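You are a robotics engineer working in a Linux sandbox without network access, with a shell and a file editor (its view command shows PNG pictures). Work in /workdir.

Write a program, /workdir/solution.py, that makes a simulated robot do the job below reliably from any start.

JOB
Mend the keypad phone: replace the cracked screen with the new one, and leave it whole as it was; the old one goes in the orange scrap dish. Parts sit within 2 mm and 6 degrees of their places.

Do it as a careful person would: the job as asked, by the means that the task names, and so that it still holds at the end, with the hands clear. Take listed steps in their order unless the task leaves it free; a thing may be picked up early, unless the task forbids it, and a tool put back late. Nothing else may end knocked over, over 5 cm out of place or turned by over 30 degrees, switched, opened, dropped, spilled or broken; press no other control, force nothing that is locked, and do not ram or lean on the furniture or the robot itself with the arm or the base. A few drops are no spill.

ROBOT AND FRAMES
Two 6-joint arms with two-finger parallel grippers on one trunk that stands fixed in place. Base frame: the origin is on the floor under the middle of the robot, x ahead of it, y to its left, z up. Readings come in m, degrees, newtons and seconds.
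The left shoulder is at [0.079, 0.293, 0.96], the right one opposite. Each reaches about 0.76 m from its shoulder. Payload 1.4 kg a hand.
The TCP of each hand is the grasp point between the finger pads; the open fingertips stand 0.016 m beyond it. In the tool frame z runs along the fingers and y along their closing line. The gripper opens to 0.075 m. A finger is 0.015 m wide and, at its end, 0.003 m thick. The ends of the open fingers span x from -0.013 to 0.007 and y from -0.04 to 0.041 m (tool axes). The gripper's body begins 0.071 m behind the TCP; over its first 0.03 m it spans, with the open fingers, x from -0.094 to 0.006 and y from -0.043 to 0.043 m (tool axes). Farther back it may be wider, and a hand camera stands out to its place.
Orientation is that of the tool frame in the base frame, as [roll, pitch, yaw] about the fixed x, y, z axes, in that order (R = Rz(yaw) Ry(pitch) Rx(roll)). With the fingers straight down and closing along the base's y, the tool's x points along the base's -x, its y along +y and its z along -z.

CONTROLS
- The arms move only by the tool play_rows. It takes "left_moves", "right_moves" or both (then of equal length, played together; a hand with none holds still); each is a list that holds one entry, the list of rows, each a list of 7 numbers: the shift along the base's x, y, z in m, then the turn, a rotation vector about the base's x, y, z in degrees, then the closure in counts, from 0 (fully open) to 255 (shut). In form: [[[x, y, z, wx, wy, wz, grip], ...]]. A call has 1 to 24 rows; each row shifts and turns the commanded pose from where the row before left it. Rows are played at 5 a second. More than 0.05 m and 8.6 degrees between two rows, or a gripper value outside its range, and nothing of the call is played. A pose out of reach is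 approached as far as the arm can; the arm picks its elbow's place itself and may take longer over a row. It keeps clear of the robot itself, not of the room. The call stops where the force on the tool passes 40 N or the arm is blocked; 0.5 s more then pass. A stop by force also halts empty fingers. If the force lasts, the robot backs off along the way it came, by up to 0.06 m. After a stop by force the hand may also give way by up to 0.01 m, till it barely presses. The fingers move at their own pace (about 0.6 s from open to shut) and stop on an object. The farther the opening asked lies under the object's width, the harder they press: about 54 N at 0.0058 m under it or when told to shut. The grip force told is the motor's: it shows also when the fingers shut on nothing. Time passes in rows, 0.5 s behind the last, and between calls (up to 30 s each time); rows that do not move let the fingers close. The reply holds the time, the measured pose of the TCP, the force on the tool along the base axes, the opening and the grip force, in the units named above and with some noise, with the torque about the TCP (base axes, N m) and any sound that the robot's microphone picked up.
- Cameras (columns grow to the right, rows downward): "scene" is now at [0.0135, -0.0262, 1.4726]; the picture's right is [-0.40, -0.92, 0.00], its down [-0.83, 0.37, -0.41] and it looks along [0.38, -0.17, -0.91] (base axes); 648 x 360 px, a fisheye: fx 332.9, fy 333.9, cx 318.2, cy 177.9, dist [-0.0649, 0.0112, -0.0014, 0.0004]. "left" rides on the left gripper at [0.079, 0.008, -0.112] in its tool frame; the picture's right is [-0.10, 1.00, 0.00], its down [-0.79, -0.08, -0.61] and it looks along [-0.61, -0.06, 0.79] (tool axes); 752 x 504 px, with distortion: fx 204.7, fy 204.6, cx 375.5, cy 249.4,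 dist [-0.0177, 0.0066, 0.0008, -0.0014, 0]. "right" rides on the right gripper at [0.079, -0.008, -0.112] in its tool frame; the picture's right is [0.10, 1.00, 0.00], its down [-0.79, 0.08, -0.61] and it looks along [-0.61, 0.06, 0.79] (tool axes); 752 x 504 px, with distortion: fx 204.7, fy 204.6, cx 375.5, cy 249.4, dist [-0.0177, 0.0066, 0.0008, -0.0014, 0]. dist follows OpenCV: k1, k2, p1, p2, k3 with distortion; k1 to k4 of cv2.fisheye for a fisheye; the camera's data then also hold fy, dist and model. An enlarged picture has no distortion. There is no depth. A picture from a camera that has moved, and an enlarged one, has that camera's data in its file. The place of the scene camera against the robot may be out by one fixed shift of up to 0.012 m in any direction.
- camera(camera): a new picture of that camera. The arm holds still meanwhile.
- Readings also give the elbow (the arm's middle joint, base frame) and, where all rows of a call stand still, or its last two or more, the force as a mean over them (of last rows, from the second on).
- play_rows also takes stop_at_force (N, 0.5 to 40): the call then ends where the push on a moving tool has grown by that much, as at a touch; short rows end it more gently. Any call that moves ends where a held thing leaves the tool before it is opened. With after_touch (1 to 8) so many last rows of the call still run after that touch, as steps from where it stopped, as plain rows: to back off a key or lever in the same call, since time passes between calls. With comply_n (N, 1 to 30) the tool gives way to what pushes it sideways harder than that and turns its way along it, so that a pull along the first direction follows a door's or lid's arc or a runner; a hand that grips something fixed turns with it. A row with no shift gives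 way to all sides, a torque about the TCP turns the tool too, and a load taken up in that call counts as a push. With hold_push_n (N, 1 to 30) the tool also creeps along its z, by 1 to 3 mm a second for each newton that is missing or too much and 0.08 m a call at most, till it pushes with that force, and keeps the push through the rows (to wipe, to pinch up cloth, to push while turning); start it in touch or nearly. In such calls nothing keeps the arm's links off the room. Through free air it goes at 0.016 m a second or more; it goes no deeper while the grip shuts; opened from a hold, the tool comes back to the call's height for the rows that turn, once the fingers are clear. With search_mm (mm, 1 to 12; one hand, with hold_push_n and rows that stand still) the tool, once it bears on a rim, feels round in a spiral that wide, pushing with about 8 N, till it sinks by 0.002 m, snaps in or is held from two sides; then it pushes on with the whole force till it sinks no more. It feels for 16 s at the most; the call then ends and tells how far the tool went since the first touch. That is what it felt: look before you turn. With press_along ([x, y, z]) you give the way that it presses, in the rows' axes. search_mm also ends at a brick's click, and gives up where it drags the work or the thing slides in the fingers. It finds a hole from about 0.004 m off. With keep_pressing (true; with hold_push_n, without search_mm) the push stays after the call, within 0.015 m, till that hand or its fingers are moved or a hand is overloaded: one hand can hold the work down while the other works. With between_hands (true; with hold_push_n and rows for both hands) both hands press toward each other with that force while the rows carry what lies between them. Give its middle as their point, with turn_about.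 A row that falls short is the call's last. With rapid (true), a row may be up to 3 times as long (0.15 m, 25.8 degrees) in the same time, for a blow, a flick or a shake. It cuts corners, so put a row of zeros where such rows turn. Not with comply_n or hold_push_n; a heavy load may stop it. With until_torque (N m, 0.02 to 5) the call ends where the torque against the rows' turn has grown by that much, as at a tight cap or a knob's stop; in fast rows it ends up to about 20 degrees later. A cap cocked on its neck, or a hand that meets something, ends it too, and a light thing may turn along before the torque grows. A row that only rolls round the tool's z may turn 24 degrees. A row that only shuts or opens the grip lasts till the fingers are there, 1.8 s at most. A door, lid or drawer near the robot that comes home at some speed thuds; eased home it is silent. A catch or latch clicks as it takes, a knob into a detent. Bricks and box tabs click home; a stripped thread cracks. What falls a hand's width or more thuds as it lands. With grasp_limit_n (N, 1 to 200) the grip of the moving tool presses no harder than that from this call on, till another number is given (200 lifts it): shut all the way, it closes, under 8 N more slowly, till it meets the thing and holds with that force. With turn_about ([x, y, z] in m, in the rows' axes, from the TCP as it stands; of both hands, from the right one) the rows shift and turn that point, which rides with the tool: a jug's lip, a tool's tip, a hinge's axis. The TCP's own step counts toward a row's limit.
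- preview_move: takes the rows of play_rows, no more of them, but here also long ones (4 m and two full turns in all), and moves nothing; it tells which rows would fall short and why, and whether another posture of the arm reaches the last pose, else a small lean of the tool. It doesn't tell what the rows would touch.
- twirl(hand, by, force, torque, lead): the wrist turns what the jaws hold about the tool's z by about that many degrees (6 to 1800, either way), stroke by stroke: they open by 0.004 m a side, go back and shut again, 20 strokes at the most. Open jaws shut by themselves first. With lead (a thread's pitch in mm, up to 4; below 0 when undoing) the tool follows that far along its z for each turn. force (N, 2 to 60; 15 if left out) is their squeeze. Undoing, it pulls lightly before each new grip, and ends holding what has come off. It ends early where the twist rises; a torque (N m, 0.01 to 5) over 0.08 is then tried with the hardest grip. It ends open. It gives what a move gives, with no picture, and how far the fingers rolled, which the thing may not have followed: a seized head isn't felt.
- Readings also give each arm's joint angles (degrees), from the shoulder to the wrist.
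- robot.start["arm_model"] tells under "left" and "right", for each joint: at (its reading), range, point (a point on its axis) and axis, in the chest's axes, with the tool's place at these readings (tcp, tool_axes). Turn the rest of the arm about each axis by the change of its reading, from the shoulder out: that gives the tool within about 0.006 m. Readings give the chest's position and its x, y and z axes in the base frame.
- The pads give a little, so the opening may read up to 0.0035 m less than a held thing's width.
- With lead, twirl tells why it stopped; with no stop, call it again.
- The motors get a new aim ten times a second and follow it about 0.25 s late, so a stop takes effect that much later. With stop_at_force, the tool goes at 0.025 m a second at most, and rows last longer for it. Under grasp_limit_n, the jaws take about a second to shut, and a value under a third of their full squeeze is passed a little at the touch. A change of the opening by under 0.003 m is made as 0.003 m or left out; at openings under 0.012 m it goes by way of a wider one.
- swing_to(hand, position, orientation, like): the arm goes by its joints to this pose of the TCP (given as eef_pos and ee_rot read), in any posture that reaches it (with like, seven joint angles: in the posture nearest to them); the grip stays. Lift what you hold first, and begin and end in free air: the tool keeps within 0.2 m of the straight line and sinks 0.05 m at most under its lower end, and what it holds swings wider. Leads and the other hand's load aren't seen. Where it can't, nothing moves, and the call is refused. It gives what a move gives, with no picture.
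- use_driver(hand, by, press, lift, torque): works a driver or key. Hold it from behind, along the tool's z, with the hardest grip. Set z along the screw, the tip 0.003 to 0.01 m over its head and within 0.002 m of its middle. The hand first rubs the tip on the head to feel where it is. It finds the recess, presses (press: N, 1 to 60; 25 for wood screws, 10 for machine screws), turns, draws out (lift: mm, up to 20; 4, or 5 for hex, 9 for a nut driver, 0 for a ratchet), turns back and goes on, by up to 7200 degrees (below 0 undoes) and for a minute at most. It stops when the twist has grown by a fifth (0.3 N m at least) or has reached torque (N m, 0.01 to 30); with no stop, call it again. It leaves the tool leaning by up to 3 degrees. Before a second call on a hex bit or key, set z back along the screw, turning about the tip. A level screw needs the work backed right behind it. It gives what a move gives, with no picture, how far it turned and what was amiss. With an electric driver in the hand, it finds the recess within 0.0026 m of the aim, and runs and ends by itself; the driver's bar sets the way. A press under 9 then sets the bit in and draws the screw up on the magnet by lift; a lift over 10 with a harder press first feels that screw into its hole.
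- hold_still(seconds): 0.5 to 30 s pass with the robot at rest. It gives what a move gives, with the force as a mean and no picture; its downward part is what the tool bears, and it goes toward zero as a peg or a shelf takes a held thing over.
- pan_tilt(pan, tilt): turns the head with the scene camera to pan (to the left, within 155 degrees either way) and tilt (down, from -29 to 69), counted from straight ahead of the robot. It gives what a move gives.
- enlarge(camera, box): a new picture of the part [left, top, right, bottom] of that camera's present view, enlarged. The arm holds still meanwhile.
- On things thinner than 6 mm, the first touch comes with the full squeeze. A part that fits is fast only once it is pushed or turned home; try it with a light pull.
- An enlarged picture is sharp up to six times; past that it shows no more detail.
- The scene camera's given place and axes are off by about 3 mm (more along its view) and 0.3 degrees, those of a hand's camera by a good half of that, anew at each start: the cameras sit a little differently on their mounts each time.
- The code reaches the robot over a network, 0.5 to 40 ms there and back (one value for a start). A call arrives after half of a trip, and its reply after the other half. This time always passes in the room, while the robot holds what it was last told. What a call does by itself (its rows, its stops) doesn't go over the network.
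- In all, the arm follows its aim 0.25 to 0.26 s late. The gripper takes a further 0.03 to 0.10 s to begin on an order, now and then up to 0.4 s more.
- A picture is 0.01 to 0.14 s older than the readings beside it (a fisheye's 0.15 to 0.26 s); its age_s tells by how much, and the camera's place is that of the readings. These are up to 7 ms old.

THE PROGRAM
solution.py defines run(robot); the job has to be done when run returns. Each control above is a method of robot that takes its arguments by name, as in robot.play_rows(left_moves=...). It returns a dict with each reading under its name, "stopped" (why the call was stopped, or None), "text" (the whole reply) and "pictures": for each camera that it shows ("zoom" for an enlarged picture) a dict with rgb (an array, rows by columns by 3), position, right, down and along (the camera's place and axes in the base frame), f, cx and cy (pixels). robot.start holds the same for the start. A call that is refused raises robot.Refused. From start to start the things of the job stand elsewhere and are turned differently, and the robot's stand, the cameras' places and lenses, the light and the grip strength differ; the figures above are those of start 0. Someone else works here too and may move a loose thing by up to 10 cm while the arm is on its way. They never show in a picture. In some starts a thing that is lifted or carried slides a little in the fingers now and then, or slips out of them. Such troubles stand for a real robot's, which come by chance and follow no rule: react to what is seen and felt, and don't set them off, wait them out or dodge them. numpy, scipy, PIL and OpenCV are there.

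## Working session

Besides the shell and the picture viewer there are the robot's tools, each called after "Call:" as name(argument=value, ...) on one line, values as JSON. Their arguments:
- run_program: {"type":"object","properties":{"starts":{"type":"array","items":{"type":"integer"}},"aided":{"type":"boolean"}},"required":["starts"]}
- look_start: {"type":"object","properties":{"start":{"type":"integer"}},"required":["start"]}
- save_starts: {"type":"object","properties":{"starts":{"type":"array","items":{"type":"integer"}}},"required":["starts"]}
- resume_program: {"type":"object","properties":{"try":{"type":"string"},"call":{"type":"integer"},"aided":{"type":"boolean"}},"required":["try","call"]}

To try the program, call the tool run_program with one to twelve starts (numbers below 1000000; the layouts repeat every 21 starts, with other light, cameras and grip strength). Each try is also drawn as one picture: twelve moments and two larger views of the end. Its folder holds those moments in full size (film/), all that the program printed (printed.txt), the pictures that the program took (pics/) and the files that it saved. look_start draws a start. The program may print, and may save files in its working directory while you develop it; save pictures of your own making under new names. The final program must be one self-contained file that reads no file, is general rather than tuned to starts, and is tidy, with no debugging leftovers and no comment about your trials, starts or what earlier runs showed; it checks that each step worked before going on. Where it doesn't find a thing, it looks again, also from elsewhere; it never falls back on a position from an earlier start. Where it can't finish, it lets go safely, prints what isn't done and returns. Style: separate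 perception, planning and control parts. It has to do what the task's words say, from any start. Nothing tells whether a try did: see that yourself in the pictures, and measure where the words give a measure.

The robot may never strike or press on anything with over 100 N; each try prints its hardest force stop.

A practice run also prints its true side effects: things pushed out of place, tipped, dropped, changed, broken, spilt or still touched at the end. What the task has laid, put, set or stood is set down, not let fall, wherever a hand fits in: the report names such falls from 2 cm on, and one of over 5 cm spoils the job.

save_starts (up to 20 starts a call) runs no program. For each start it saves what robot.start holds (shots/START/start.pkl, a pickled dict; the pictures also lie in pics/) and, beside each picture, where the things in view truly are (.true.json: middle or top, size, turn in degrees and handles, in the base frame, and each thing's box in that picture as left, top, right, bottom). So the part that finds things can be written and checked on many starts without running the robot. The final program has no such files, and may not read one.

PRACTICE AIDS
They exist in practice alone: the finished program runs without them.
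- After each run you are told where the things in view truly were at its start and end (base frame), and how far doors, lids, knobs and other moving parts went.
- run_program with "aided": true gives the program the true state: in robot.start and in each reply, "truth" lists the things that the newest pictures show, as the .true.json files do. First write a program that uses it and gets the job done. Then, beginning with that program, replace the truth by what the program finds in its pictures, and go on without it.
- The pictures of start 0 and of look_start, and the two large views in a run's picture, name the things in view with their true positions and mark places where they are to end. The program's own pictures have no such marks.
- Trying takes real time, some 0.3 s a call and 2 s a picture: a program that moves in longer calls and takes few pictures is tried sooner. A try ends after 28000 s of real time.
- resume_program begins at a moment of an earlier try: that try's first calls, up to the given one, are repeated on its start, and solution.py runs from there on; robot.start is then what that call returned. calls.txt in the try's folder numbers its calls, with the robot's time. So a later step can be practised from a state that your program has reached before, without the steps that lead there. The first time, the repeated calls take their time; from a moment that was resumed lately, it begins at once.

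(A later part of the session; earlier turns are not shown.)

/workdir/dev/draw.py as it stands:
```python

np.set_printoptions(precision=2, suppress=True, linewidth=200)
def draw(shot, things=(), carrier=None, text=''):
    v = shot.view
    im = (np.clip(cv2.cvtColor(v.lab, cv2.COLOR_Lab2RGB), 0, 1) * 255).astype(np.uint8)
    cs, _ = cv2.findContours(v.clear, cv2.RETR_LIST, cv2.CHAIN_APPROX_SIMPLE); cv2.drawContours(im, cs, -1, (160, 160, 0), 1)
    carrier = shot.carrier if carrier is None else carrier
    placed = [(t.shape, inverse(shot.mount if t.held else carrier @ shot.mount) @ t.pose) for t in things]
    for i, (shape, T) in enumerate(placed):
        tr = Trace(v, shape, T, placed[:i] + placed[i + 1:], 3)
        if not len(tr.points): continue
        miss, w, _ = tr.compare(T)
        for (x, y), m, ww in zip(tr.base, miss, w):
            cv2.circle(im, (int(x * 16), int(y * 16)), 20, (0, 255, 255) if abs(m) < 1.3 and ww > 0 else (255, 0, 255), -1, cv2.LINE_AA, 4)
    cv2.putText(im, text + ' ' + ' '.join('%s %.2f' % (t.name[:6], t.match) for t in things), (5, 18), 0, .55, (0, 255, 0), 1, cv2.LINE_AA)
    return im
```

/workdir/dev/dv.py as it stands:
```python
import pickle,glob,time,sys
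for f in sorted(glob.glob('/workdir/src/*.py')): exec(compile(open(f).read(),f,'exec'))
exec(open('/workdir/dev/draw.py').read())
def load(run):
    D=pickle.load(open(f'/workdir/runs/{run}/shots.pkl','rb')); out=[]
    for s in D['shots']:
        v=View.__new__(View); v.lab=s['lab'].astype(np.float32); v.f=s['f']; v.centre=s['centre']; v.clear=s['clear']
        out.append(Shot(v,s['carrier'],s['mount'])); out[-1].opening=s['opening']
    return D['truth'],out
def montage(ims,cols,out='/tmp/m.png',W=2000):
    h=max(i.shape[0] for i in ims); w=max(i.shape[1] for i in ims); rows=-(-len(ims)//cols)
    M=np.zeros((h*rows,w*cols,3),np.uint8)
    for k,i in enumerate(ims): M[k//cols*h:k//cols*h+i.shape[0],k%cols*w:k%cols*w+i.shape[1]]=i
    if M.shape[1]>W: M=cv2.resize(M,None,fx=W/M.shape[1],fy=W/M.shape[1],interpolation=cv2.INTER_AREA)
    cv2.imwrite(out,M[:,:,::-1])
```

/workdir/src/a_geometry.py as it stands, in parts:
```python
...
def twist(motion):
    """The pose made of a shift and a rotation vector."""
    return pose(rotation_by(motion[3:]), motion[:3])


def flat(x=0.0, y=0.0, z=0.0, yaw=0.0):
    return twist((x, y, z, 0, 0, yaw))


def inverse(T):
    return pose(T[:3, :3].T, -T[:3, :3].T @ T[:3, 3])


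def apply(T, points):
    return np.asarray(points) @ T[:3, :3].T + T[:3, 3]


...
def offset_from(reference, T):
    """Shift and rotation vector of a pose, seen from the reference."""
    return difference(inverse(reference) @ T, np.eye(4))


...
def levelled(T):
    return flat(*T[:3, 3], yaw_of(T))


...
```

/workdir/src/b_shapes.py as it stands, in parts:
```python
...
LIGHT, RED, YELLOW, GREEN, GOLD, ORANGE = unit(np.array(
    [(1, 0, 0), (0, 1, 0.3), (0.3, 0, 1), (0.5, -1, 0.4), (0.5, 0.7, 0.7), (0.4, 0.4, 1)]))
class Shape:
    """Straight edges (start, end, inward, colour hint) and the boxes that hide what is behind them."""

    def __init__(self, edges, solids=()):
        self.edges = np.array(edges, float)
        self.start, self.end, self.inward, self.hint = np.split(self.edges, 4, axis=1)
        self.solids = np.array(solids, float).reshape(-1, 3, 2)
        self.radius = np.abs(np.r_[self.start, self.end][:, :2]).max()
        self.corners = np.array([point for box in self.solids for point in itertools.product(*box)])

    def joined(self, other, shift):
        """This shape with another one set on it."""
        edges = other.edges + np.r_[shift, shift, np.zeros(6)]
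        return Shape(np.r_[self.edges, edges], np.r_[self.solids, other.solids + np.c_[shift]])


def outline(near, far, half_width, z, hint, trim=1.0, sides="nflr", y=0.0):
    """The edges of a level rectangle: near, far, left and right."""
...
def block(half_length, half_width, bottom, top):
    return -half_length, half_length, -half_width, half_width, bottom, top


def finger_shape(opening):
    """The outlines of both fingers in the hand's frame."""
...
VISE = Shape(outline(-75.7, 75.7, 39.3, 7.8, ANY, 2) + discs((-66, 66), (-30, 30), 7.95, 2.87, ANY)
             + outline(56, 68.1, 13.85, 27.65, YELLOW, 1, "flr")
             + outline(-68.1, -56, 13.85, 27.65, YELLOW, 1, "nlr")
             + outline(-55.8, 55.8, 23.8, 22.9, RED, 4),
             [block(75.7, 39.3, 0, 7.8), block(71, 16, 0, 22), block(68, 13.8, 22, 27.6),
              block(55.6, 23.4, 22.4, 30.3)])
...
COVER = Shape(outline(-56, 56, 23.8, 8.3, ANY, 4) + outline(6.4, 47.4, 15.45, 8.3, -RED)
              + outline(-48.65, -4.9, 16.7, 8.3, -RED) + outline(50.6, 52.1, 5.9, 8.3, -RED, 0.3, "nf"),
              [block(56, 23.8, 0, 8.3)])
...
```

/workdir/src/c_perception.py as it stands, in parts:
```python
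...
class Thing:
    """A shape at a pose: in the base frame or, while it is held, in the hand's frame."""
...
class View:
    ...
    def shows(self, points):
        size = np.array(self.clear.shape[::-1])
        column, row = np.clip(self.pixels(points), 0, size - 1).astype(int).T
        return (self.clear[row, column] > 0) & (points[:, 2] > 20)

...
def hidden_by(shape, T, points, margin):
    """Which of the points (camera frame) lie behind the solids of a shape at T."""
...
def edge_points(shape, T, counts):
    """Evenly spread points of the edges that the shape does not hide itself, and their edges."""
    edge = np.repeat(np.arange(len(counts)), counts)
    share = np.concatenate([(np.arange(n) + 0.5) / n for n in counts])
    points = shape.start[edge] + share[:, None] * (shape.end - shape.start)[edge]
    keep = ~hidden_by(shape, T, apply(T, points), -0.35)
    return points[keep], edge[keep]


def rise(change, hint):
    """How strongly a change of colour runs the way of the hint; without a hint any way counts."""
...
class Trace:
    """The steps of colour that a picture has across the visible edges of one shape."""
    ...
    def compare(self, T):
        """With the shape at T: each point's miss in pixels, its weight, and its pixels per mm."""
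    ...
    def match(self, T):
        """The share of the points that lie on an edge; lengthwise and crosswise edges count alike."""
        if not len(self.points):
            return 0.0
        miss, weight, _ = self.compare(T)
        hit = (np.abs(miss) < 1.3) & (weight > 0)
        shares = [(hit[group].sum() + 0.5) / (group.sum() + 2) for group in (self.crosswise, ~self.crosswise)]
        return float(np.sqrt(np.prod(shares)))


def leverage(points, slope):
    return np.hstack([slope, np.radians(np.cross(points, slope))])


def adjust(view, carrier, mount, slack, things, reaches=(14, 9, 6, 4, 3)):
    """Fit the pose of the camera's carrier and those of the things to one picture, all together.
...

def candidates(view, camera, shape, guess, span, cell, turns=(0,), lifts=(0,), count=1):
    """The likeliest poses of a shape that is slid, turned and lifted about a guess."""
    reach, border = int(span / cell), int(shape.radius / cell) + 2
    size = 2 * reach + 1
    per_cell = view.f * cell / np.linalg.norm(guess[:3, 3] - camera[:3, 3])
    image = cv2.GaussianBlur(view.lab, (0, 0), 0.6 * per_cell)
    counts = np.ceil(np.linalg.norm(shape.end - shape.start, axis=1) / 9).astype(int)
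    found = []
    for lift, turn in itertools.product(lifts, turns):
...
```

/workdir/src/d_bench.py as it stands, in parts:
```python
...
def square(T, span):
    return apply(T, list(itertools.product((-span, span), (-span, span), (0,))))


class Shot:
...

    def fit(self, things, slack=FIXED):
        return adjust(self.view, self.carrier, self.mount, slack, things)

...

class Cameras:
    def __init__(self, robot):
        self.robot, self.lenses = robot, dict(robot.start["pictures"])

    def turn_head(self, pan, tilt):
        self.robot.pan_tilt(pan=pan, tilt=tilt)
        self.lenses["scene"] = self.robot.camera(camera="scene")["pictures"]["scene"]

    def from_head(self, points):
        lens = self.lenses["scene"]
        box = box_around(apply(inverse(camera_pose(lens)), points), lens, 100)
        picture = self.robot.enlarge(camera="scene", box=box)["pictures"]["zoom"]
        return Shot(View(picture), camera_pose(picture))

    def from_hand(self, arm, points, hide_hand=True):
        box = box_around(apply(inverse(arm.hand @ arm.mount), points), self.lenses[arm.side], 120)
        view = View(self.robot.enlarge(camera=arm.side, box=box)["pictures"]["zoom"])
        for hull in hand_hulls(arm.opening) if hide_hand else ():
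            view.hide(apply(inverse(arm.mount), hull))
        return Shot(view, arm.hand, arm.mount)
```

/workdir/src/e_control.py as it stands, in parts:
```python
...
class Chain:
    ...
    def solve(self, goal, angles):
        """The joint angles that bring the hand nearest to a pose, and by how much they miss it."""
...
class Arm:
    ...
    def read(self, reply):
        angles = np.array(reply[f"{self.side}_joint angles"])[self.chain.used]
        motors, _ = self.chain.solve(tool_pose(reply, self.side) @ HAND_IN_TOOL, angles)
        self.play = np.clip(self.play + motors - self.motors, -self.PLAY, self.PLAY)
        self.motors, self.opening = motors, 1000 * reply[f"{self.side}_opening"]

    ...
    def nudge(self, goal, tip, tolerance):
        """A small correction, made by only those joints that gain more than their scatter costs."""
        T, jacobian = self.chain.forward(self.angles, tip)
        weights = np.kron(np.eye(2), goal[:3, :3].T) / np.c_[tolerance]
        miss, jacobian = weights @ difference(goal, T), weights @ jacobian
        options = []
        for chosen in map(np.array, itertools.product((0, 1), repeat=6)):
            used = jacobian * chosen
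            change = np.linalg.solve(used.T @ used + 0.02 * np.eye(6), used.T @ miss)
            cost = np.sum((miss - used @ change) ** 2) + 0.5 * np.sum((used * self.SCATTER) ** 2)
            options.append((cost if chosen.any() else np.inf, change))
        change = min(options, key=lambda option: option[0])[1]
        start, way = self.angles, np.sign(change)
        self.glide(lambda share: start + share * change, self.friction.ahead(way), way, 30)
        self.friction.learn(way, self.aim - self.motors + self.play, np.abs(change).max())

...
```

```bash
cd /workdir; sed -i 's/other.solids + np.c_\[shift\]/other.solids + np.reshape(shift, (3, 1))/' src/b_shapes.py; sed -i 's/ \/ np.c_\[tolerance\]/ \/ np.reshape(tolerance, (6, 1))/' src/e_control.py; python3 dev/t15.py; cat dev/exp.py; ls runs
```

```text
0 wide 0.8598418826976892 [-4.04 -1.81  7.07  0.02  0.04  0.26] 8.87709571
  fine 0.8344822680786602 [-5.1  -2.61  7.69  0.23  0.41  0.31] 0.13605012700000074
   screen rest 0.95 [-30.22 113.4   -0.18  -0.11  -0.    -1.99] [-32. 113.] -2.0 0.3
   scrap dish 0.75 [   2.88 -124.45   -0.08    0.      0.09   -2.31] 0 0 0.4
   new screen 0.76 [24.85 77.07 14.01  0.    0.   -1.42] [24. 77.] -2.0 0.4
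   hand 0.8801083983458371 [ 5.33 11.57 -9.51  3.18  2.26  0.87] 0.7890761620000006
1 wide 0.8987647153634498 [-1.68 -8.09 16.25  0.    0.1  -0.03] 9.390863405000001
  fine 0.8936021736323703 [ 0.02 -8.27 12.46  0.18  0.16 -0.06] 0.13365319400000075
   screen rest 0.95 [-32.91 145.12  -0.09  -0.07  -0.12  13.67] [-35. 144.] 14.0 0.2
   scrap dish 0.59 [-44.73 -96.74  -0.02   0.01   0.01   1.89] [-39. -98.] 2.0 0.4
   new screen 0.8 [ 30.19 125.49  14.01   0.    -0.02  12.65] [ 30. 125.] 14.0 0.4
   hand 0.8474091553603342 [ -3.52  14.41 -11.35   1.31   2.4    1.1 ] 0.8261367329999985
3 wide 0.8271441863606255 [-3.48  2.73 11.41 -0.02  0.01  0.12] 9.489556403000002
  fine 0.8903182951431845 [-1.6   3.08  9.12  0.01  0.14  0.15] 0.1190960370000056
   screen rest 0.95 [-19.39 153.01   0.12  -0.06  -0.26   0.97] [-20. 153.] 1.0 0.2
   scrap dish 0.91 [  -5.52 -103.14    0.04   -0.      0.14    4.11] 0 0 0.4
   new screen 0.7 [ 37.94 119.67  14.01   0.     0.     0.34] [ 39. 120.] 1.0 0.4
   hand 0.8631653795635367 [-1.62  1.88 -9.63  2.19  2.82 -2.39] 0.8062367510000001
4 wide 0.8301940486648747 [13.53 -3.82 -2.38  0.01 -0.04 -0.25] 8.997681714000002
  fine 0.8618302505072518 [11.29 -5.22  1.42  0.07  0.15 -0.23] 0.11128521900000266
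   screen rest 0.94 [-22.98 163.49   0.04  -0.05  -0.14   0.8 ] [-24. 163.] 1.0 0.2
   scrap dish 0.47 [  30.02 -120.33   -0.05   -0.04    0.06   28.99] 0 0 0.3
   new screen 0.63 [ 33.95 130.03  14.02   0.01   0.     0.49] [ 35. 130.] 1.0 0.3
   hand 0.891373985907494 [-13.18   6.06  -2.85   0.6    1.44   1.54] 0.6737723179999975
6 wide 0.8419521763609793 [ 0.26  0.11  2.33  0.04 -0.05 -0.22] 9.285590011000004
  fine 0.9289753484776826 [-5.77 -1.72 10.87  0.34  0.31 -0.15] 0.12855104900000214
   screen rest 0.95 [-44.73 122.24   0.04   0.02  -0.13  -4.81] [-46. 122.] -5.0 0.3
   scrap dish 0.45 [-17.17  22.96  -0.04  -0.01   0.06 -90.03] [ -19. -200.] 36.0 0.4
   new screen 0.82 [ 9.17 83.04 14.01  0.01  0.   -3.55] [ 9. 83.] -5.0 0.4
   hand 0.9114229942771821 [ 5.72 -1.4  -9.63 -1.75  1.16  1.6 ] 0.7667957749999985
7 wide 0.7943367319169223 [-0.74 -1.6  13.44 -0.01 -0.02  0.22] 9.582339796
  fine 0.9109574080637711 [-1.47 -1.8  15.75  0.04  0.09  0.27] 0.10896163600000364
   screen rest 0.94 [-36.57 135.99  -0.1   -0.07  -0.01 -13.37] [-38. 136.] -13.0 0.2
   scrap dish 0.72 [ -96.46 -113.65   -0.07   -0.01    0.08    3.27] 0 0 0.4
   new screen 0.87 [ 10.04  89.1   14.01   0.01  -0.   -14.98] [11. 90.] -13.0 0.3
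   hand 0.8450543460784561 [  9.42  -5.8  -12.33  -2.34  -0.57   1.02] 0.7460456880000095
8 wide 0.8932311246845707 [ 3.05  0.36 10.4   0.05 -0.03 -0.2 ] 9.209114129
  fine 0.8855564634440257 [ 2.91  0.66 10.44  0.39  0.08 -0.11] 0.1234289519999976
   screen rest 0.95 [-25.8  139.22   0.18   0.15  -0.13  -9.48] [-28. 139.] -10.0 0.2
   scrap dish 0.76 [ -74.29 -101.34   -0.06    0.08    0.05  -15.5 ] [ -75. -101.] -15.0 0.3
   new screen 0.88 [24.05 95.78 14.01  0.   -0.01 -9.29] [24. 96.] -10.0 0.4
   hand 0.8805434116225395 [  5.14 -15.58  -9.97  -2.16  -3.62  -2.68] 0.6954676620000129
MOUNT=pose(Rot.from_matrix(np.array([[-.098,.995,0],[-.7866,-.078,-.6127],[-.6097,-.06,.7903]]).T).as_matrix(),(79,7.7,-112.4))
class E:
    def __init__(s,robot,corner=(3.7,1.0,16.2)):
        s.r=robot; s.last=robot.start; s.grip=0; s.log=[]; s.corner=pose(p=corner)
        s.dR=np.eye(3); s.dp=np.zeros(3); s.k=0
    def call(s,name,**k):
        r=getattr(s.r,name)(**k)
        if 'left_eef_pos' in r: s.last=r
        s.log.append((name,k,r)); return r
    def read(s): return pose(Rot.from_euler('xyz',s.last['left_ee_rot'],degrees=True).as_matrix(),np.array(s.last['left_eef_pos'])*1000)
    def hand(s):
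        T=s.read()@s.corner; return pose(s.dR@T[:3,:3],T[:3,3]+s.dp)
    def rel(s,d,w=(0,0,0),step=25,hold=0,**k):
        d=np.array(d,float); w=np.array(w,float)
        n=max(1,int(np.ceil(max(np.linalg.norm(d)/step,np.linalg.norm(w)/7))))
        rows=[list(map(float,list(d/n/1000)+list(w/n)+[s.grip]))]*n+[[0]*6+[s.grip]]*hold
        while rows:
            r=s.call('play_rows',left_moves=[rows[:24]],**k); rows=rows[24:]
            for key in r:
                if 'reach' in key or 'sound' in key or 'heard' in key: print('   !!',key,r[key])
            if r['stopped']: print('STOP',r['stopped']); break
        return r
    def step_to(s,H,**k):
        Tt=pose(s.dR.T@H[:3,:3],H[:3,3]-s.dp)@inv(s.corner); T=s.read()
        return s.rel(Tt[:3,3]-T[:3,3],Rot.from_matrix(Tt[:3,:3]@T[:3,:3].T).as_rotvec(degrees=True),**k)
    def err(s,H):
        T=s.hand(); return np.r_[H[:3,3]-T[:3,3],Rot.from_matrix(H[:3,:3]@T[:3,:3].T).as_rotvec(degrees=True)]
    def go(s,H,tol=0.7,n=5,**k):
        for i in range(n):
            e=s.err(H)
            if np.abs(e[:3]).max()<tol and np.abs(e[3:]).max()<1.0: break
            if i==0: s.step_to(H,**k)
            else: s.rel(e[:3]*.8,np.where(np.abs(e[3:])>.7,e[3:]*.6,0))
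    def jaws(s,w,**k):
        s.grip=float(np.clip((75-w)/75*255,0,255)); return s.rel([0,0,0],**k)
    def zoom(s,Q,hw):
        cam=s.hand()@inv(s.corner)@MOUNT; c=app(inv(cam),Q); u,v=204.7*c[:2]/c[2]+[375.5,249.4]
        hh=hw*504/752
        u=np.clip(u,hw,751-hw); v=np.clip(v,hh,503-hh)
        r=s.call('enlarge',camera='left',box=[int(u-hw),int(v-hh),int(u+hw),int(v+hh)])
        V=View(r['pictures']['zoom']); V.hide_fingers(V.T@inv(MOUNT)@s.corner@pose(p=(-5.5,0,-15.5)),s.last['left_opening']*1000)
        V.cam=cam; return V
    def locate(s,W,model,Q,hw=100,span=0):
        V=s.zoom(app(W,Q),hw); e,b=model; T=inv(V.cam)@W
        if span: T=search(V,T,e,b,span=span)
        T,q,n=fit(V,T,e,b,reaches=(20,12,7,4,3) if span else (10,7,4,3))
        H=W@inv(T)@inv(MOUNT)@s.corner; Hr=s.read()@s.corner
        s.dR=H[:3,:3]@Hr[:3,:3].T; s.dp=H[:3,3]-Hr[:3,3]
        print('  locate q %.2f n %d'%(q,n),'hand',app(inv(W),H[:3,3]),'dp',s.dp,'dR',log(pose(s.dR))[3:])
        s.k+=1; cv2.imwrite('fit%02d.png'%s.k,draw(V,[(T,e,b,())],1)[:,:,::-1]); s.log.append(('fit',dict(T=T,H=H),{}))
        return V
    def show(s,tag='',names=()):
        l=s.last
        print(tag,l['time_s'],'hand',s.hand()[:3,3],'F',l['left_force'],l.get('left_mean force'),'open',l['left_opening'],l['left_gripper_force'],l['stopped'])
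        for t in l.get('truth') or []:
            if t['name'] in names: print('     ',t['name'],t['centre'],t['yaw'],t['tilt'],t['foot_top_z'])
    def dump(s): pickle.dump(s.log,open('log.pkl','wb'))
def hpose(W,x,y,z,tilt=0,yaw=0):
    return W@pose((Rot.from_euler('z',yaw,degrees=True)*Rot.from_euler('y',-tilt,degrees=True)).as_matrix()@np.diag([-1.,1,-1]),(x,y,z))
def m_whole():
    e=rect(-56,56,-24,24,38.5,ANY,4)+rect(-55.5,55.5,-23.3,23.3,22.4,RED,4)+rect(6.5,47.5,-15.5,15.5,38.5,neg(RED))+rect(-48.5,-4.7,-16.9,16.9,38.5,neg(RED))+rect(-75,75.5,-39.8,39.8,7.9,ANY,2)
    return e,[(-56,56,-24,24,30.3,38.5),(-55.5,55.5,-23.3,23.3,22.4,30.3),(-75,75,-40,40,0,8),(-68,68,-14,14,22,28),(-71,71,-16,16,0,22)]
PARTS=('front cover','keypad','screen frame','cracked screen','new screen')
def orbit(x,Q,views):
    for yaw,tilt,dist,hw in views:
        H=hpose(flat(*Q),0,0,0,tilt,yaw); cam=H@inv(x.corner)@MOUNT
        H[:3,3]+=Q-(cam[:3,3]+dist*cam[:3,2])
        H[2,3]=max(H[2,3],Q[2]+25)
        x.step_to(H,hold=1); V=x.zoom(Q,hw); x.log.append(('view',dict(cam=V.cam,opening=x.last['left_opening']),{}))
def scene_zoom(x,Q,hw=35):
    r=x.call('camera',camera='scene')
    p=r['pictures']['scene']; c=app(inv(View(p).T),Q); th=np.arctan(np.hypot(*c[:2])/c[2]); u,v=c[:2]/np.hypot(*c[:2])*th*(1-.065*th*th)*333+[318,178]
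    return x.call('enlarge',camera='scene',box=[int(u-hw),int(v-hw),int(u+hw),int(v+hw)])
def brief(x,names=PARTS):
    r=x.call('camera',camera='scene'); x.show('truth',names)
def m_framed():
    e=rect(-54,54,-21.8,21.8,36.7,ANY,1)+rect(7,47,-15,15,36.7,neg(LIGHT))+rect(-55.5,55.5,-23.8,23.8,23,RED,4)+rect(-75.7,75.7,-39.4,39.4,8,ANY,2)
    e+=rect(-54,54,-21.8,21.8,30.5,neg(RED),1)+rect(56,69,-14,14,27.3,YELLOW,1,'flr')+rect(-69,-56,-14,14,27.3,YELLOW,1,'nlr')
    return e,[(-54,54,-22,22,30,36.7),(-55.5,55.5,-23.3,23.3,22.4,30.3),(-75,75,-40,40,0,8),(-68,68,-14,14,22,27),(-71,71,-16,16,0,22),(-48,-6,-16,16,30,40)]
def truth(x,name):
    r=x.call('camera',camera='left')
    for t in r['truth']:
        if t['name']==name: return t
def disc(x,y,z,r,hint,n=8):
    a=np.arange(n)*2*np.pi/n; out=[]
    for c,s in zip(np.cos(a),np.sin(a)):
        m=np.array([x+r*c,y+r*s,z]); t=np.array([-s,c,0])*.3
        out.append(np.r_[m-t,m+t,-c,-s,0,hint])
    return out
def m_board(screen=True):
    e=rect(-55.5,55.5,-23.8,23.8,23,RED,4)+rect(-75.7,75.7,-39.4,39.4,8,ANY,2)
    e+=rect(56,69,-14,14,27.3,YELLOW,1,'flr')+rect(-69,-56,-14,14,27.3,YELLOW,1,'nlr')
    e+=rect(-51.8,2.6,-19.2,19.2,31.0,neg(RED),1,"nlr")+rect(-51.7,2.6,-19.3,19.3,31.2,(1,-1,.5),1,"f")
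    if screen: e+=rect(6.45,47.55,-15.42,15.42,35.4,neg(LIGHT),1)
    for i in range(5):
        for j in (-1,0,1): e+=disc(-44.2+i*9,j*11,31.1,2.57,(.5,.7,.7))
    return e,[(5,49,-17,17,30,35)]*screen+[(-55.5,55.5,-23.3,23.3,22.4,30.3),(-75,75,-40,40,0,8),(-68,68,-14,14,22,27),(-71,71,-16,16,0,22)]
002_start1
003_start0
004_start2
005_start2
006_start2
007_start2
008_start2
009_start2
010_start2
011_start2
012_start2
013_start2
014_start2
015_start2
016_start2
017_start2
018_start0
018_start1
018_start3
018_start4
018_start5
018_start6
018_start7
018_start8
```

View /workdir/start0/pics/000_scene.png

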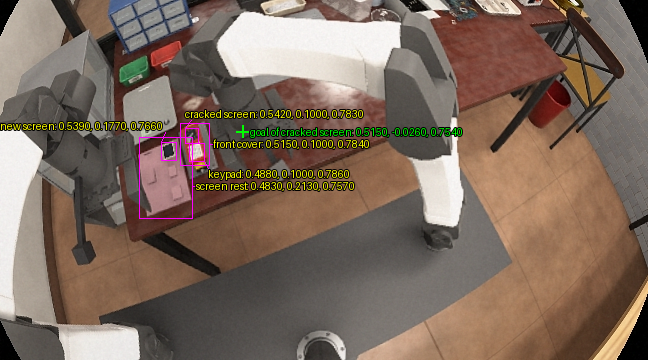

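View /tmp/m.png

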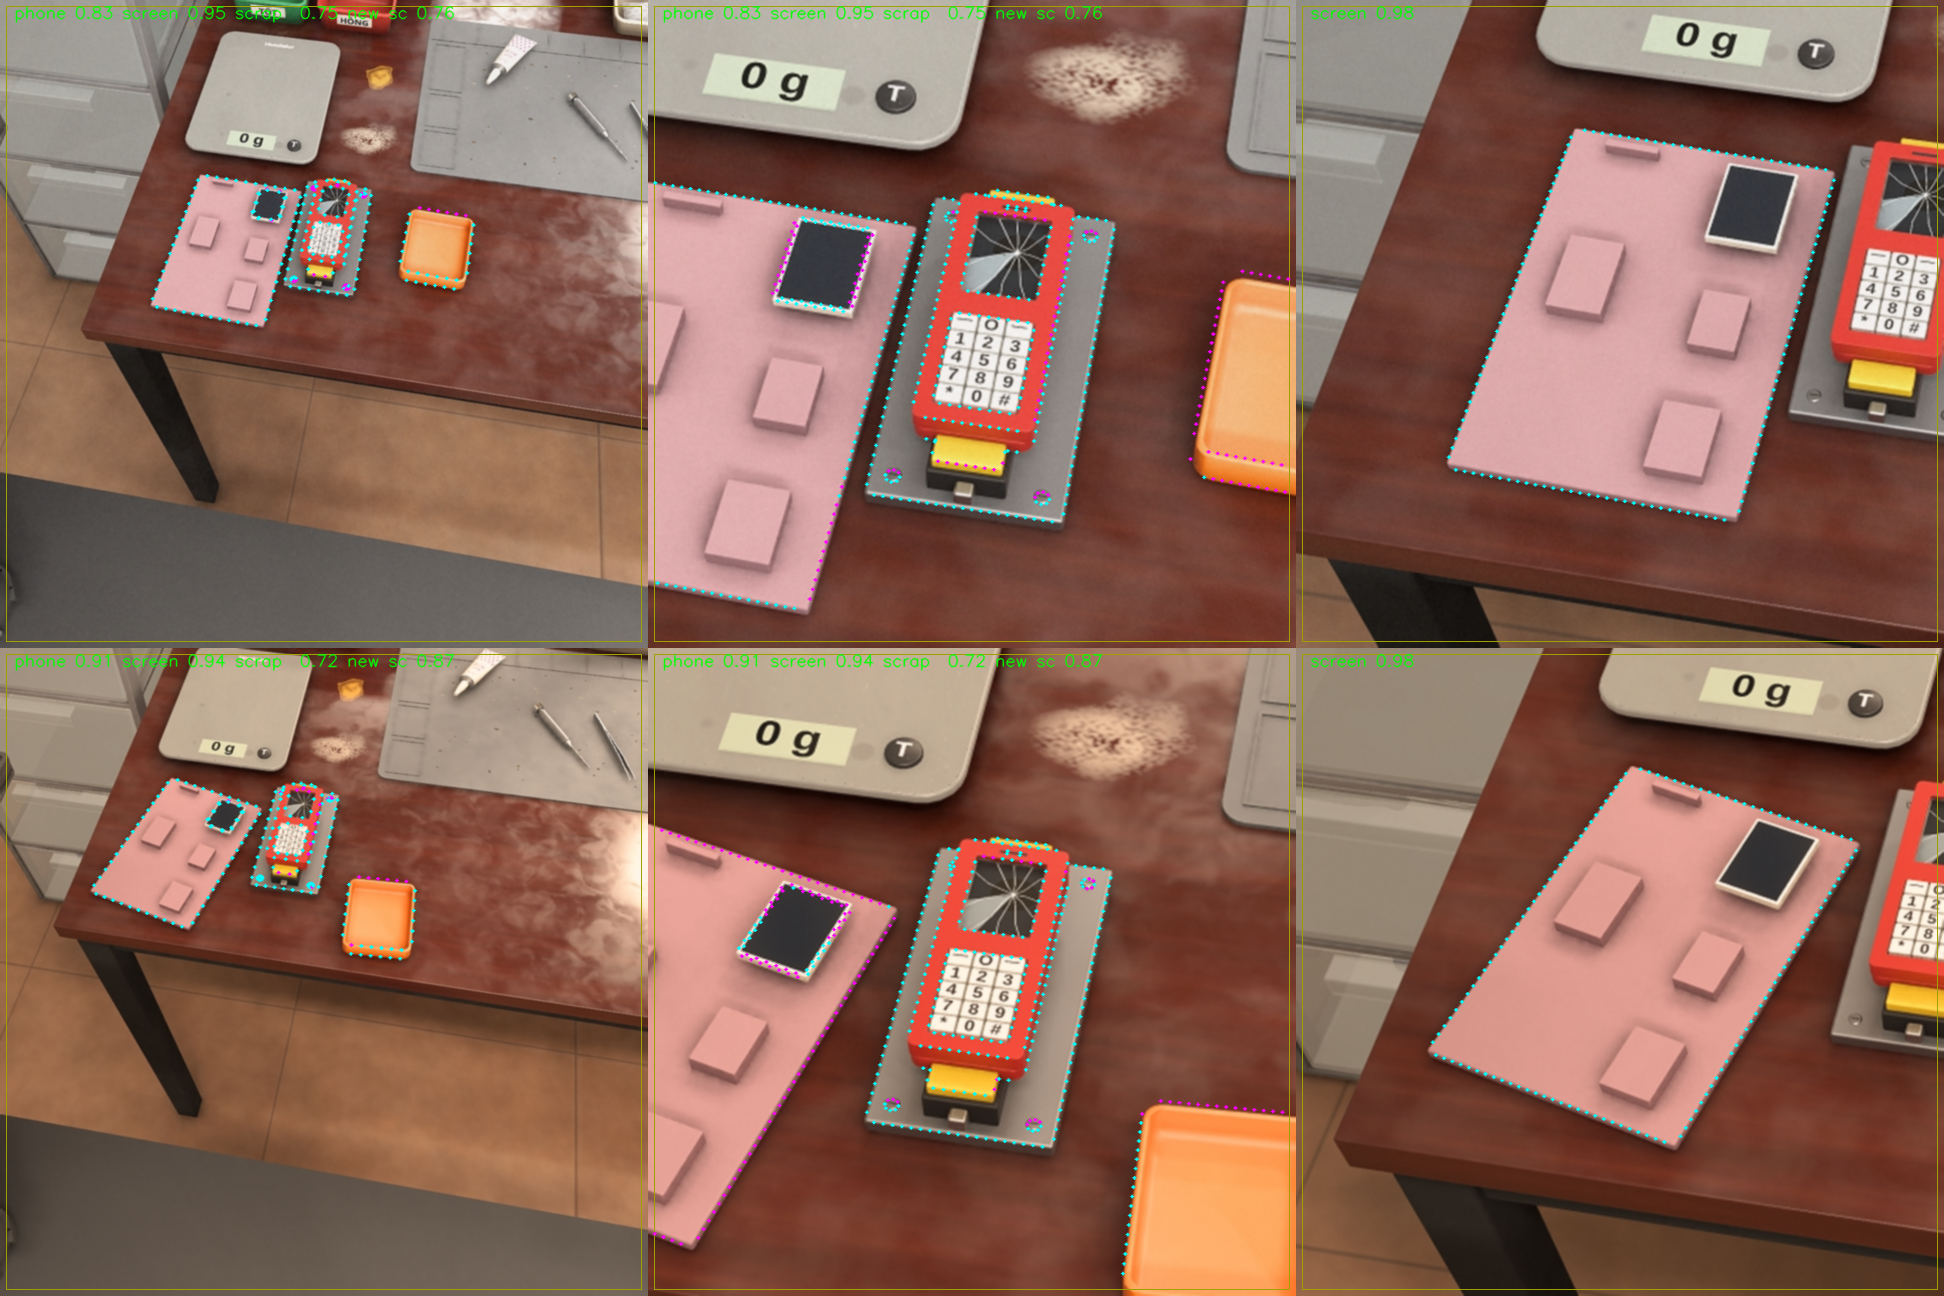

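```bash
cd /workdir; python3 - <<'E'
import re
s=open('src/c_perception.py').read()
a=s.index('def leverage'); b=s.index('def candidates')
s=s[:a]+'''def adjust(view, shape, guess, slack, others, reaches=(14, 9, 6, 4, 3)):
    """The pose near a guess at which a shape fits the picture best, and its match (camera frame)."""
    T, stiffness = guess, 1 / np.square(slack)
    for reach in reaches:
        trace = Trace(view, shape, T, others, reach)
        if not len(trace.points):
            return T, 0.0
        for _ in range(4):
            miss, weight, slope = trace.compare(T)
            slope = slope @ T[:3, :3]
            rows = np.hstack([slope, np.radians(np.cross(trace.points, slope))])
            weighted = rows.T * weight / (0.5 * reach) ** 2
            pull = weighted @ miss - stiffness * offset_from(guess, T)
            T = T @ twist(np.linalg.solve(weighted @ rows + np.diag(stiffness), pull))
    return T, trace.match(T)


'''+s[b:]
s=s.replace('''        if not len(self.points):
            return 0.0
        miss, weight, _ = self.compare(T)''','''        miss, weight, _ = self.compare(T)''')
open('src/c_perception.py','w').write(s)
E
cat > dev/t16.py <<'E'
exec(open('/workdir/dev/dv.py').read())
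ims=[]
for s in (0,1,3,4,6,7,8):
    t,S=load(f'018_start{s}')
    for sh in S[-4:-1]:
        g=inverse(sh.mount); shape=finger_shape(sh.opening)
        T,m=adjust(sh.view,shape,g,(2,2,2,.2,.2,.2),[])
        print(s,round(sh.opening,1),round(m,2),offset_from(g,T))
        if s in(0,7): ims.append(draw(sh,[Thing('f',shape,sh.mount@T,held=True,match=m)]))
montage(ims,3,W=1500)
E
python3 dev/t16.py
```

```text
0 60.0 0.64 [ 1.43  0.95 -1.61 -0.    0.02 -0.02]
0 42.0 0.63 [ 1.49  0.96 -1.74  0.    0.02 -0.  ]
0 24.1 0.63 [ 1.73  0.94 -2.14 -0.02  0.01 -0.01]
1 60.0 0.57 [ 0.04 -0.18  0.29  0.07  0.01 -0.03]
1 42.0 0.58 [ 0.08 -0.18  0.18  0.05  0.01 -0.03]
1 24.0 0.66 [ 0.11 -0.18  0.13  0.05  0.04 -0.04]
3 60.1 0.66 [ 1.97 -1.11 -0.97 -0.05  0.06  0.03]
3 42.0 0.59 [ 1.8  -1.1  -0.68 -0.03  0.03  0.02]
3 24.1 0.61 [ 1.98 -1.11 -0.96 -0.03  0.02 -0.01]
4 59.9 0.78 [-0.11 -0.94 -1.69 -0.23 -0.02  0.11]
4 42.0 0.68 [ 0.04 -0.92 -1.99 -0.24 -0.01  0.08]
4 24.1 0.59 [ 0.25 -0.92 -2.34 -0.24 -0.03  0.03]
6 59.8 0.64 [ 0.91 -1.48 -0.23 -0.04  0.03  0.04]
6 42.0 0.67 [ 1.2  -1.5  -0.75 -0.02 -0.    0.03]
6 24.1 0.8 [ 1.41 -1.55 -1.07 -0.05 -0.01  0.01]
7 60.0 0.6 [ 2.58 -1.23 -0.52 -0.01  0.01  0.03]
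7 42.0 0.69 [ 2.67 -1.22 -0.71 -0.02  0.02  0.01]
7 24.0 0.73 [ 2.6  -1.21 -0.63 -0.05  0.03 -0.02]
8 59.8 0.65 [ 2.6  -0.73  0.29 -0.04 -0.02  0.08]
8 42.2 0.75 [ 3.25 -0.78 -0.87 -0.03 -0.03  0.06]
8 24.1 0.79 [ 3.15 -0.78 -0.69 -0.06 -0.03  0.04]
```

View /tmp/m.png

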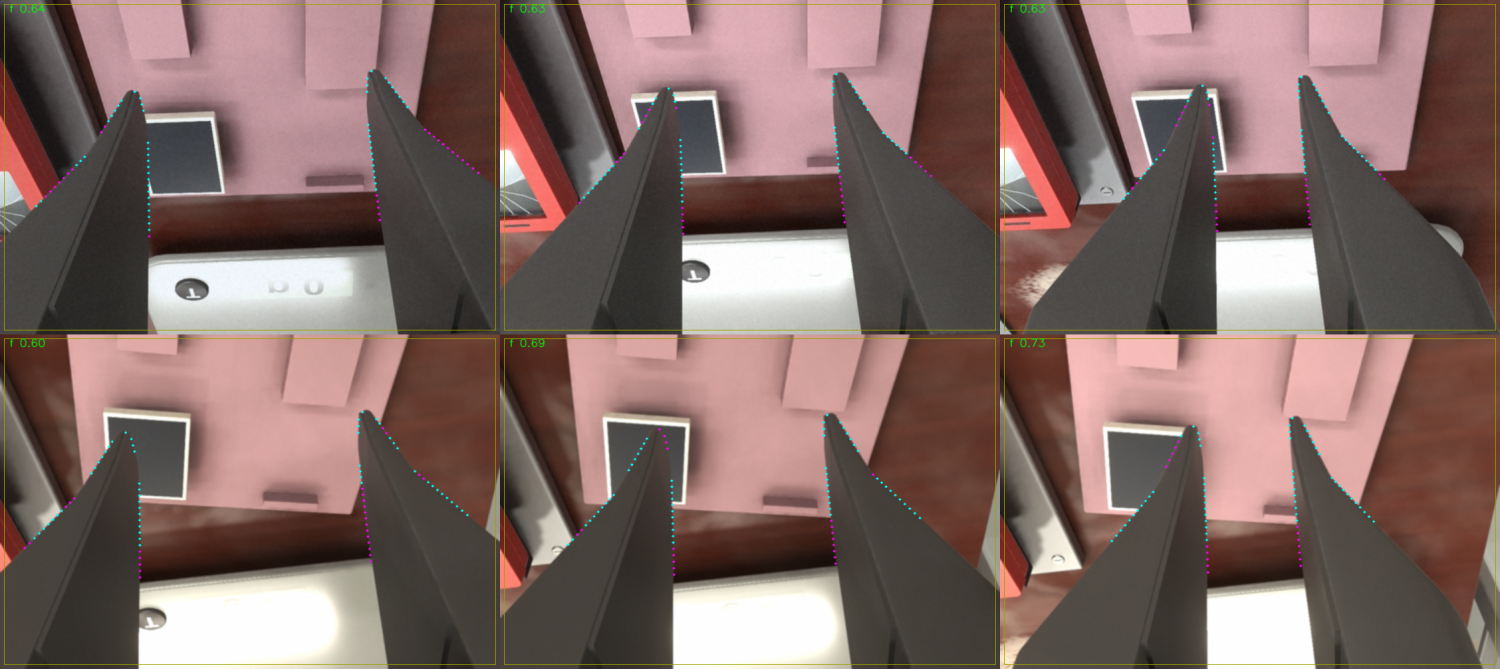

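```bash
cd /workdir; cat > dev/t17.py <<'E'
exec(open('/workdir/dev/dv.py').read())
ims=[]
for s in (1,6,8):
    t,S=load(f'018_start{s}'); print(t['scrap dish'])
    im=(np.clip(cv2.cvtColor(S[3].view.lab, cv2.COLOR_Lab2RGB), 0, 1) * 255).astype(np.uint8); ims.append(im)
montage(ims,3,W=1500)
E
python3 dev/t17.py; python3 - <<'E'
import json,glob
for f in sorted(glob.glob('/workdir/shots/*/pics/*scene.true.json'))[:3]:
    d=json.load(open(f)); print(json.dumps(d)[:1800]); break
E
```

```text
{'name': 'scrap dish', 'centre': [0.376, 0.002, 0.76], 'size': [0.075, 0.09, 0.02], 'yaw': -88.0, 'tilt': 0, 'foot_top_z': [0.75, 0.77]}
{'name': 'scrap dish', 'centre': [0.496, -0.05, 0.76], 'size': [0.075, 0.09, 0.02], 'yaw': -54.0, 'tilt': 0, 'foot_top_z': [0.75, 0.77]}
{'name': 'scrap dish', 'centre': [0.34, -0.001, 0.76], 'size': [0.075, 0.09, 0.02], 'yaw': -105.0, 'tilt': 0, 'foot_top_z': [0.75, 0.77]}
{"time_s": 0.0, "things": [{"name": "new screen", "centre": [0.539, 0.177, 0.766], "size": [0.034, 0.044, 0.004], "yaw": -92.0, "tilt": 0, "foot_top_z": [0.764, 0.768], "box": [161, 142, 176, 160]}, {"name": "keypad", "centre": [0.488, 0.1, 0.786], "size": [0.039, 0.049, 0.007], "yaw": -90.0, "tilt": 0, "foot_top_z": [0.783, 0.79], "box": [189, 143, 204, 161]}, {"name": "front cover", "centre": [0.515, 0.1, 0.784], "size": [0.048, 0.112, 0.008], "yaw": -90.0, "tilt": 0, "foot_top_z": [0.78, 0.789], "box": [180, 123, 209, 165]}, {"name": "cracked screen", "centre": [0.542, 0.1, 0.783], "size": [0.034, 0.044, 0.004], "yaw": -90.0, "tilt": 0, "foot_top_z": [0.781, 0.785], "box": [185, 128, 198, 143]}, {"name": "orange scrap dish", "top": [0.515, -0.026, 0.754], "size": [0.066, 0.08], "yaw": -92.0}, {"name": "scrap dish", "centre": [0.515, -0.026, 0.76], "size": [0.075, 0.09, 0.02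], "yaw": -92.0, "tilt": 0, "foot_top_z": [0.75, 0.77]}, {"name": "screen rest", "centre": [0.483, 0.213, 0.757], "size": [0.13, 0.19, 0.014], "yaw": -92.0, "tilt": 0, "foot_top_z": [0.75, 0.764], "box": [139, 137, 192, 218]}]}
```

View /tmp/m.png

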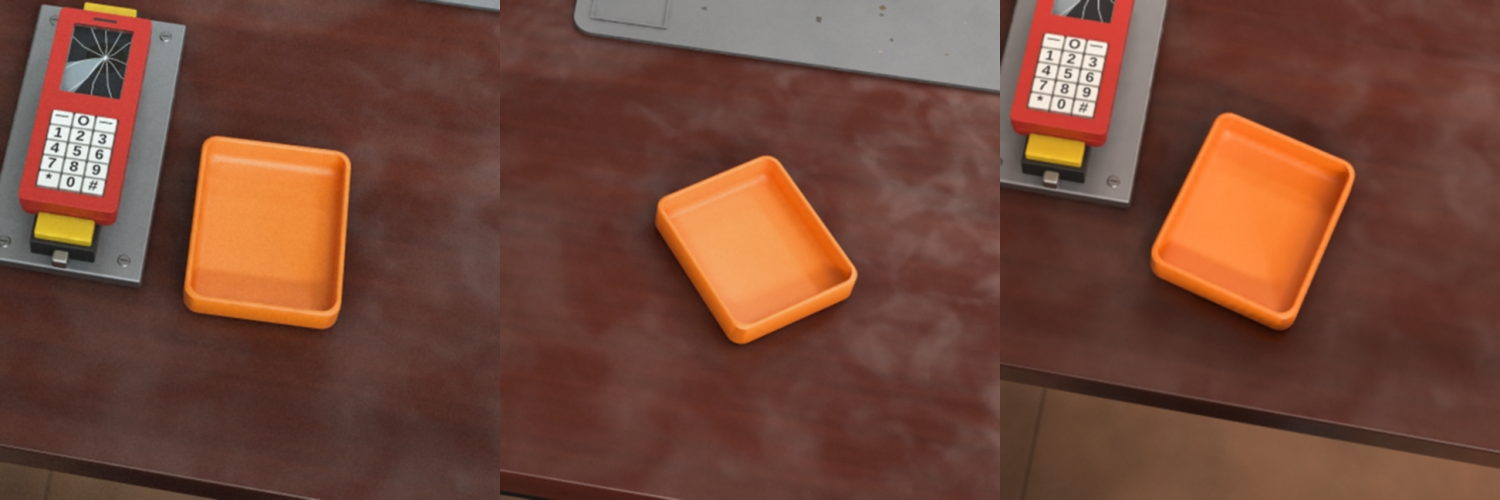

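```bash
cd /workdir; python3 - <<'E'
s=open('src/b_shapes.py').read()
s=s.replace('''    """Straight edges (start, end, inward, colour hint) and the boxes that hide what is behind them."""

    def __init__(self, edges, solids=()):
        self.edges = np.array(edges, float)''','''    """Straight edges (start, end, inward, colour hint) and the boxes that hide what is behind them.

    A plain shape has one colour all over, so that only its silhouette shows.
    """

    def __init__(self, edges, solids=(), plain=False):
        self.edges, self.plain = np.array(edges, float), plain''')
open('src/b_shapes.py','w').write(s)
s=open('src/c_perception.py').read()
s=s.replace('''    keep = ~hidden_by(shape, T, apply(T, points), -0.35)
    return''','''    keep = ~hidden_by(shape, T, apply(T, points), -0.35)
    if shape.plain:
        wall_faces_away = ((inverse(T)[:3, 3] - points) * shape.inward[edge]).sum(axis=1) > 0
        keep = wall_faces_away == (points[:, 2] > shape.corners[:, 2].mean())
    return''')
open('src/c_perception.py','w').write(s)
s=open('src/d_bench.py').read()
a=s.index('    def fit(self, things'); b=s.index('class Cameras')
s=s[:a]+'''    def seen(self, thing):
        """The pose of a thing in the camera's frame."""
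        return inverse(self.mount if thing.held else self.camera) @ thing.pose

    def fit(self, thing, others=()):
        """A copy of the thing at the pose that fits the picture; the others may hide parts of it."""
        guess = self.seen(thing)
        hiding = [(other.shape, self.seen(other)) for other in others]
        T, match = adjust(self.view, thing.shape, guess, thing.slack, hiding)
        return replace(thing, pose=thing.pose @ inverse(guess) @ T, match=match)

    def find(self, thing, span, cell, turns, lifts, count=3, others=()):
        """Fitted copies of a thing at its pose and at the likeliest poses around, the best first."""
        camera = self.mount if thing.held else self.camera
        trials = candidates(self.view, camera, thing.shape, thing.pose, span, cell, turns, lifts, count)
        fits = [self.fit(replace(thing, pose=T), others) for T in [thing.pose] + trials]
        return sorted(fits, key=lambda fit: -fit.match)


'''+s[b:]
open('src/d_bench.py','w').write(s)
E
cat > dev/t17.py <<'E'
exec(open('/workdir/dev/dv.py').read())
from scipy.optimize import least_squares
PHONE=VISE.joined(COVER,(0,0,30.3))
D=[]
for s in (0,1,3,4,6,7,8):
    t,S=load(f'018_start{s}')
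    P=np.array(t['front cover']['centre'][:2])*1000
    ph=S[0].find(Thing('phone',PHONE,flat(*P,750),(9,9,30,.3,.3,9)),30,2,(0,),range(-20,21,10),1)[0]
    W=levelled(ph.pose)
    mk=lambda p:Shape(outline(-p[0],p[0],p[1],19.7,ORANGE,7)+outline(-p[0]+p[2],p[0]-p[2],p[1]-p[2],0.5,ORANGE,7),[block(45,37.5,0,20)],True)
    d=S[0].find(Thing('dish',mk((44.5,37,0.5)),W,(9,9,1,.5,.5,9)),270,2,range(-90,90,6),(0,),3)
    print(s,[round(x.match,2) for x in d],offset_from(W,d[0].pose),(np.array(t['scrap dish']['centre'][:2])*1000-P,t['scrap dish']['yaw']+90) if 'scrap dish' in t else '')
    D.append((S[0],d[0]))
def res(p):
    out=[]
    for sh,d in D:
        f=sh.fit(replace(d,shape=mk(p),slack=(9,9,.01,.01,.01,9))); T=sh.seen(f); m,w,_=Trace(sh.view,f.shape,T,[],3).compare(T); out.append(np.sqrt(np.mean(m**2)))
    return np.mean(out)
R=[(res((a,b,c)),a,b,c) for a in (44,44.5,45) for b in (36.5,37,37.5) for c in (0,.5,1,2)]
print(sorted(R)[:5])
E
python3 dev/t17.py
```

```text
0 [0.88, 0.88, 0.88, 0.41] [   0.75 -125.32    0.     -0.      0.07   -2.14] 
1 [0.9, 0.9, 0.6, 0.3] [-38.15 -97.02   0.    -0.01   0.06   1.77] (array([-39., -98.]), 2.0)
3 [0.88, 0.88, 0.88, 0.43] [  -5.9  -102.74    0.04    0.      0.04    4.16] 
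4 [0.88, 0.88, 0.88, 0.51] [  29.74 -122.25   -0.08   -0.      0.05   28.69] 
6 [0.88, 0.88, 0.5, 0.43] [ -18.3  -199.61   -0.12    0.02    0.05   36.26] (array([ -19., -200.]), 36.0)
7 [0.88, 0.88, 0.61, 0.43] [ -96.76 -113.57    0.01   -0.      0.07    3.22] 
8 [0.9, 0.9, 0.9, 0.3] [ -74.08 -100.84    0.02   -0.04    0.05  -15.58] (array([ -75., -101.]), -15.0)
[(np.float64(0.17381503393868344), 45, 37.5, 2), (np.float64(0.19996319944019467), 44.5, 37.5, 1), (np.float64(0.24477380163497373), 44, 37.5, 0.5), (np.float64(0.2776916140521413), 44.5, 37, 1), (np.float64(0.28045312474637224), 44.5, 37.5, 2)]
```

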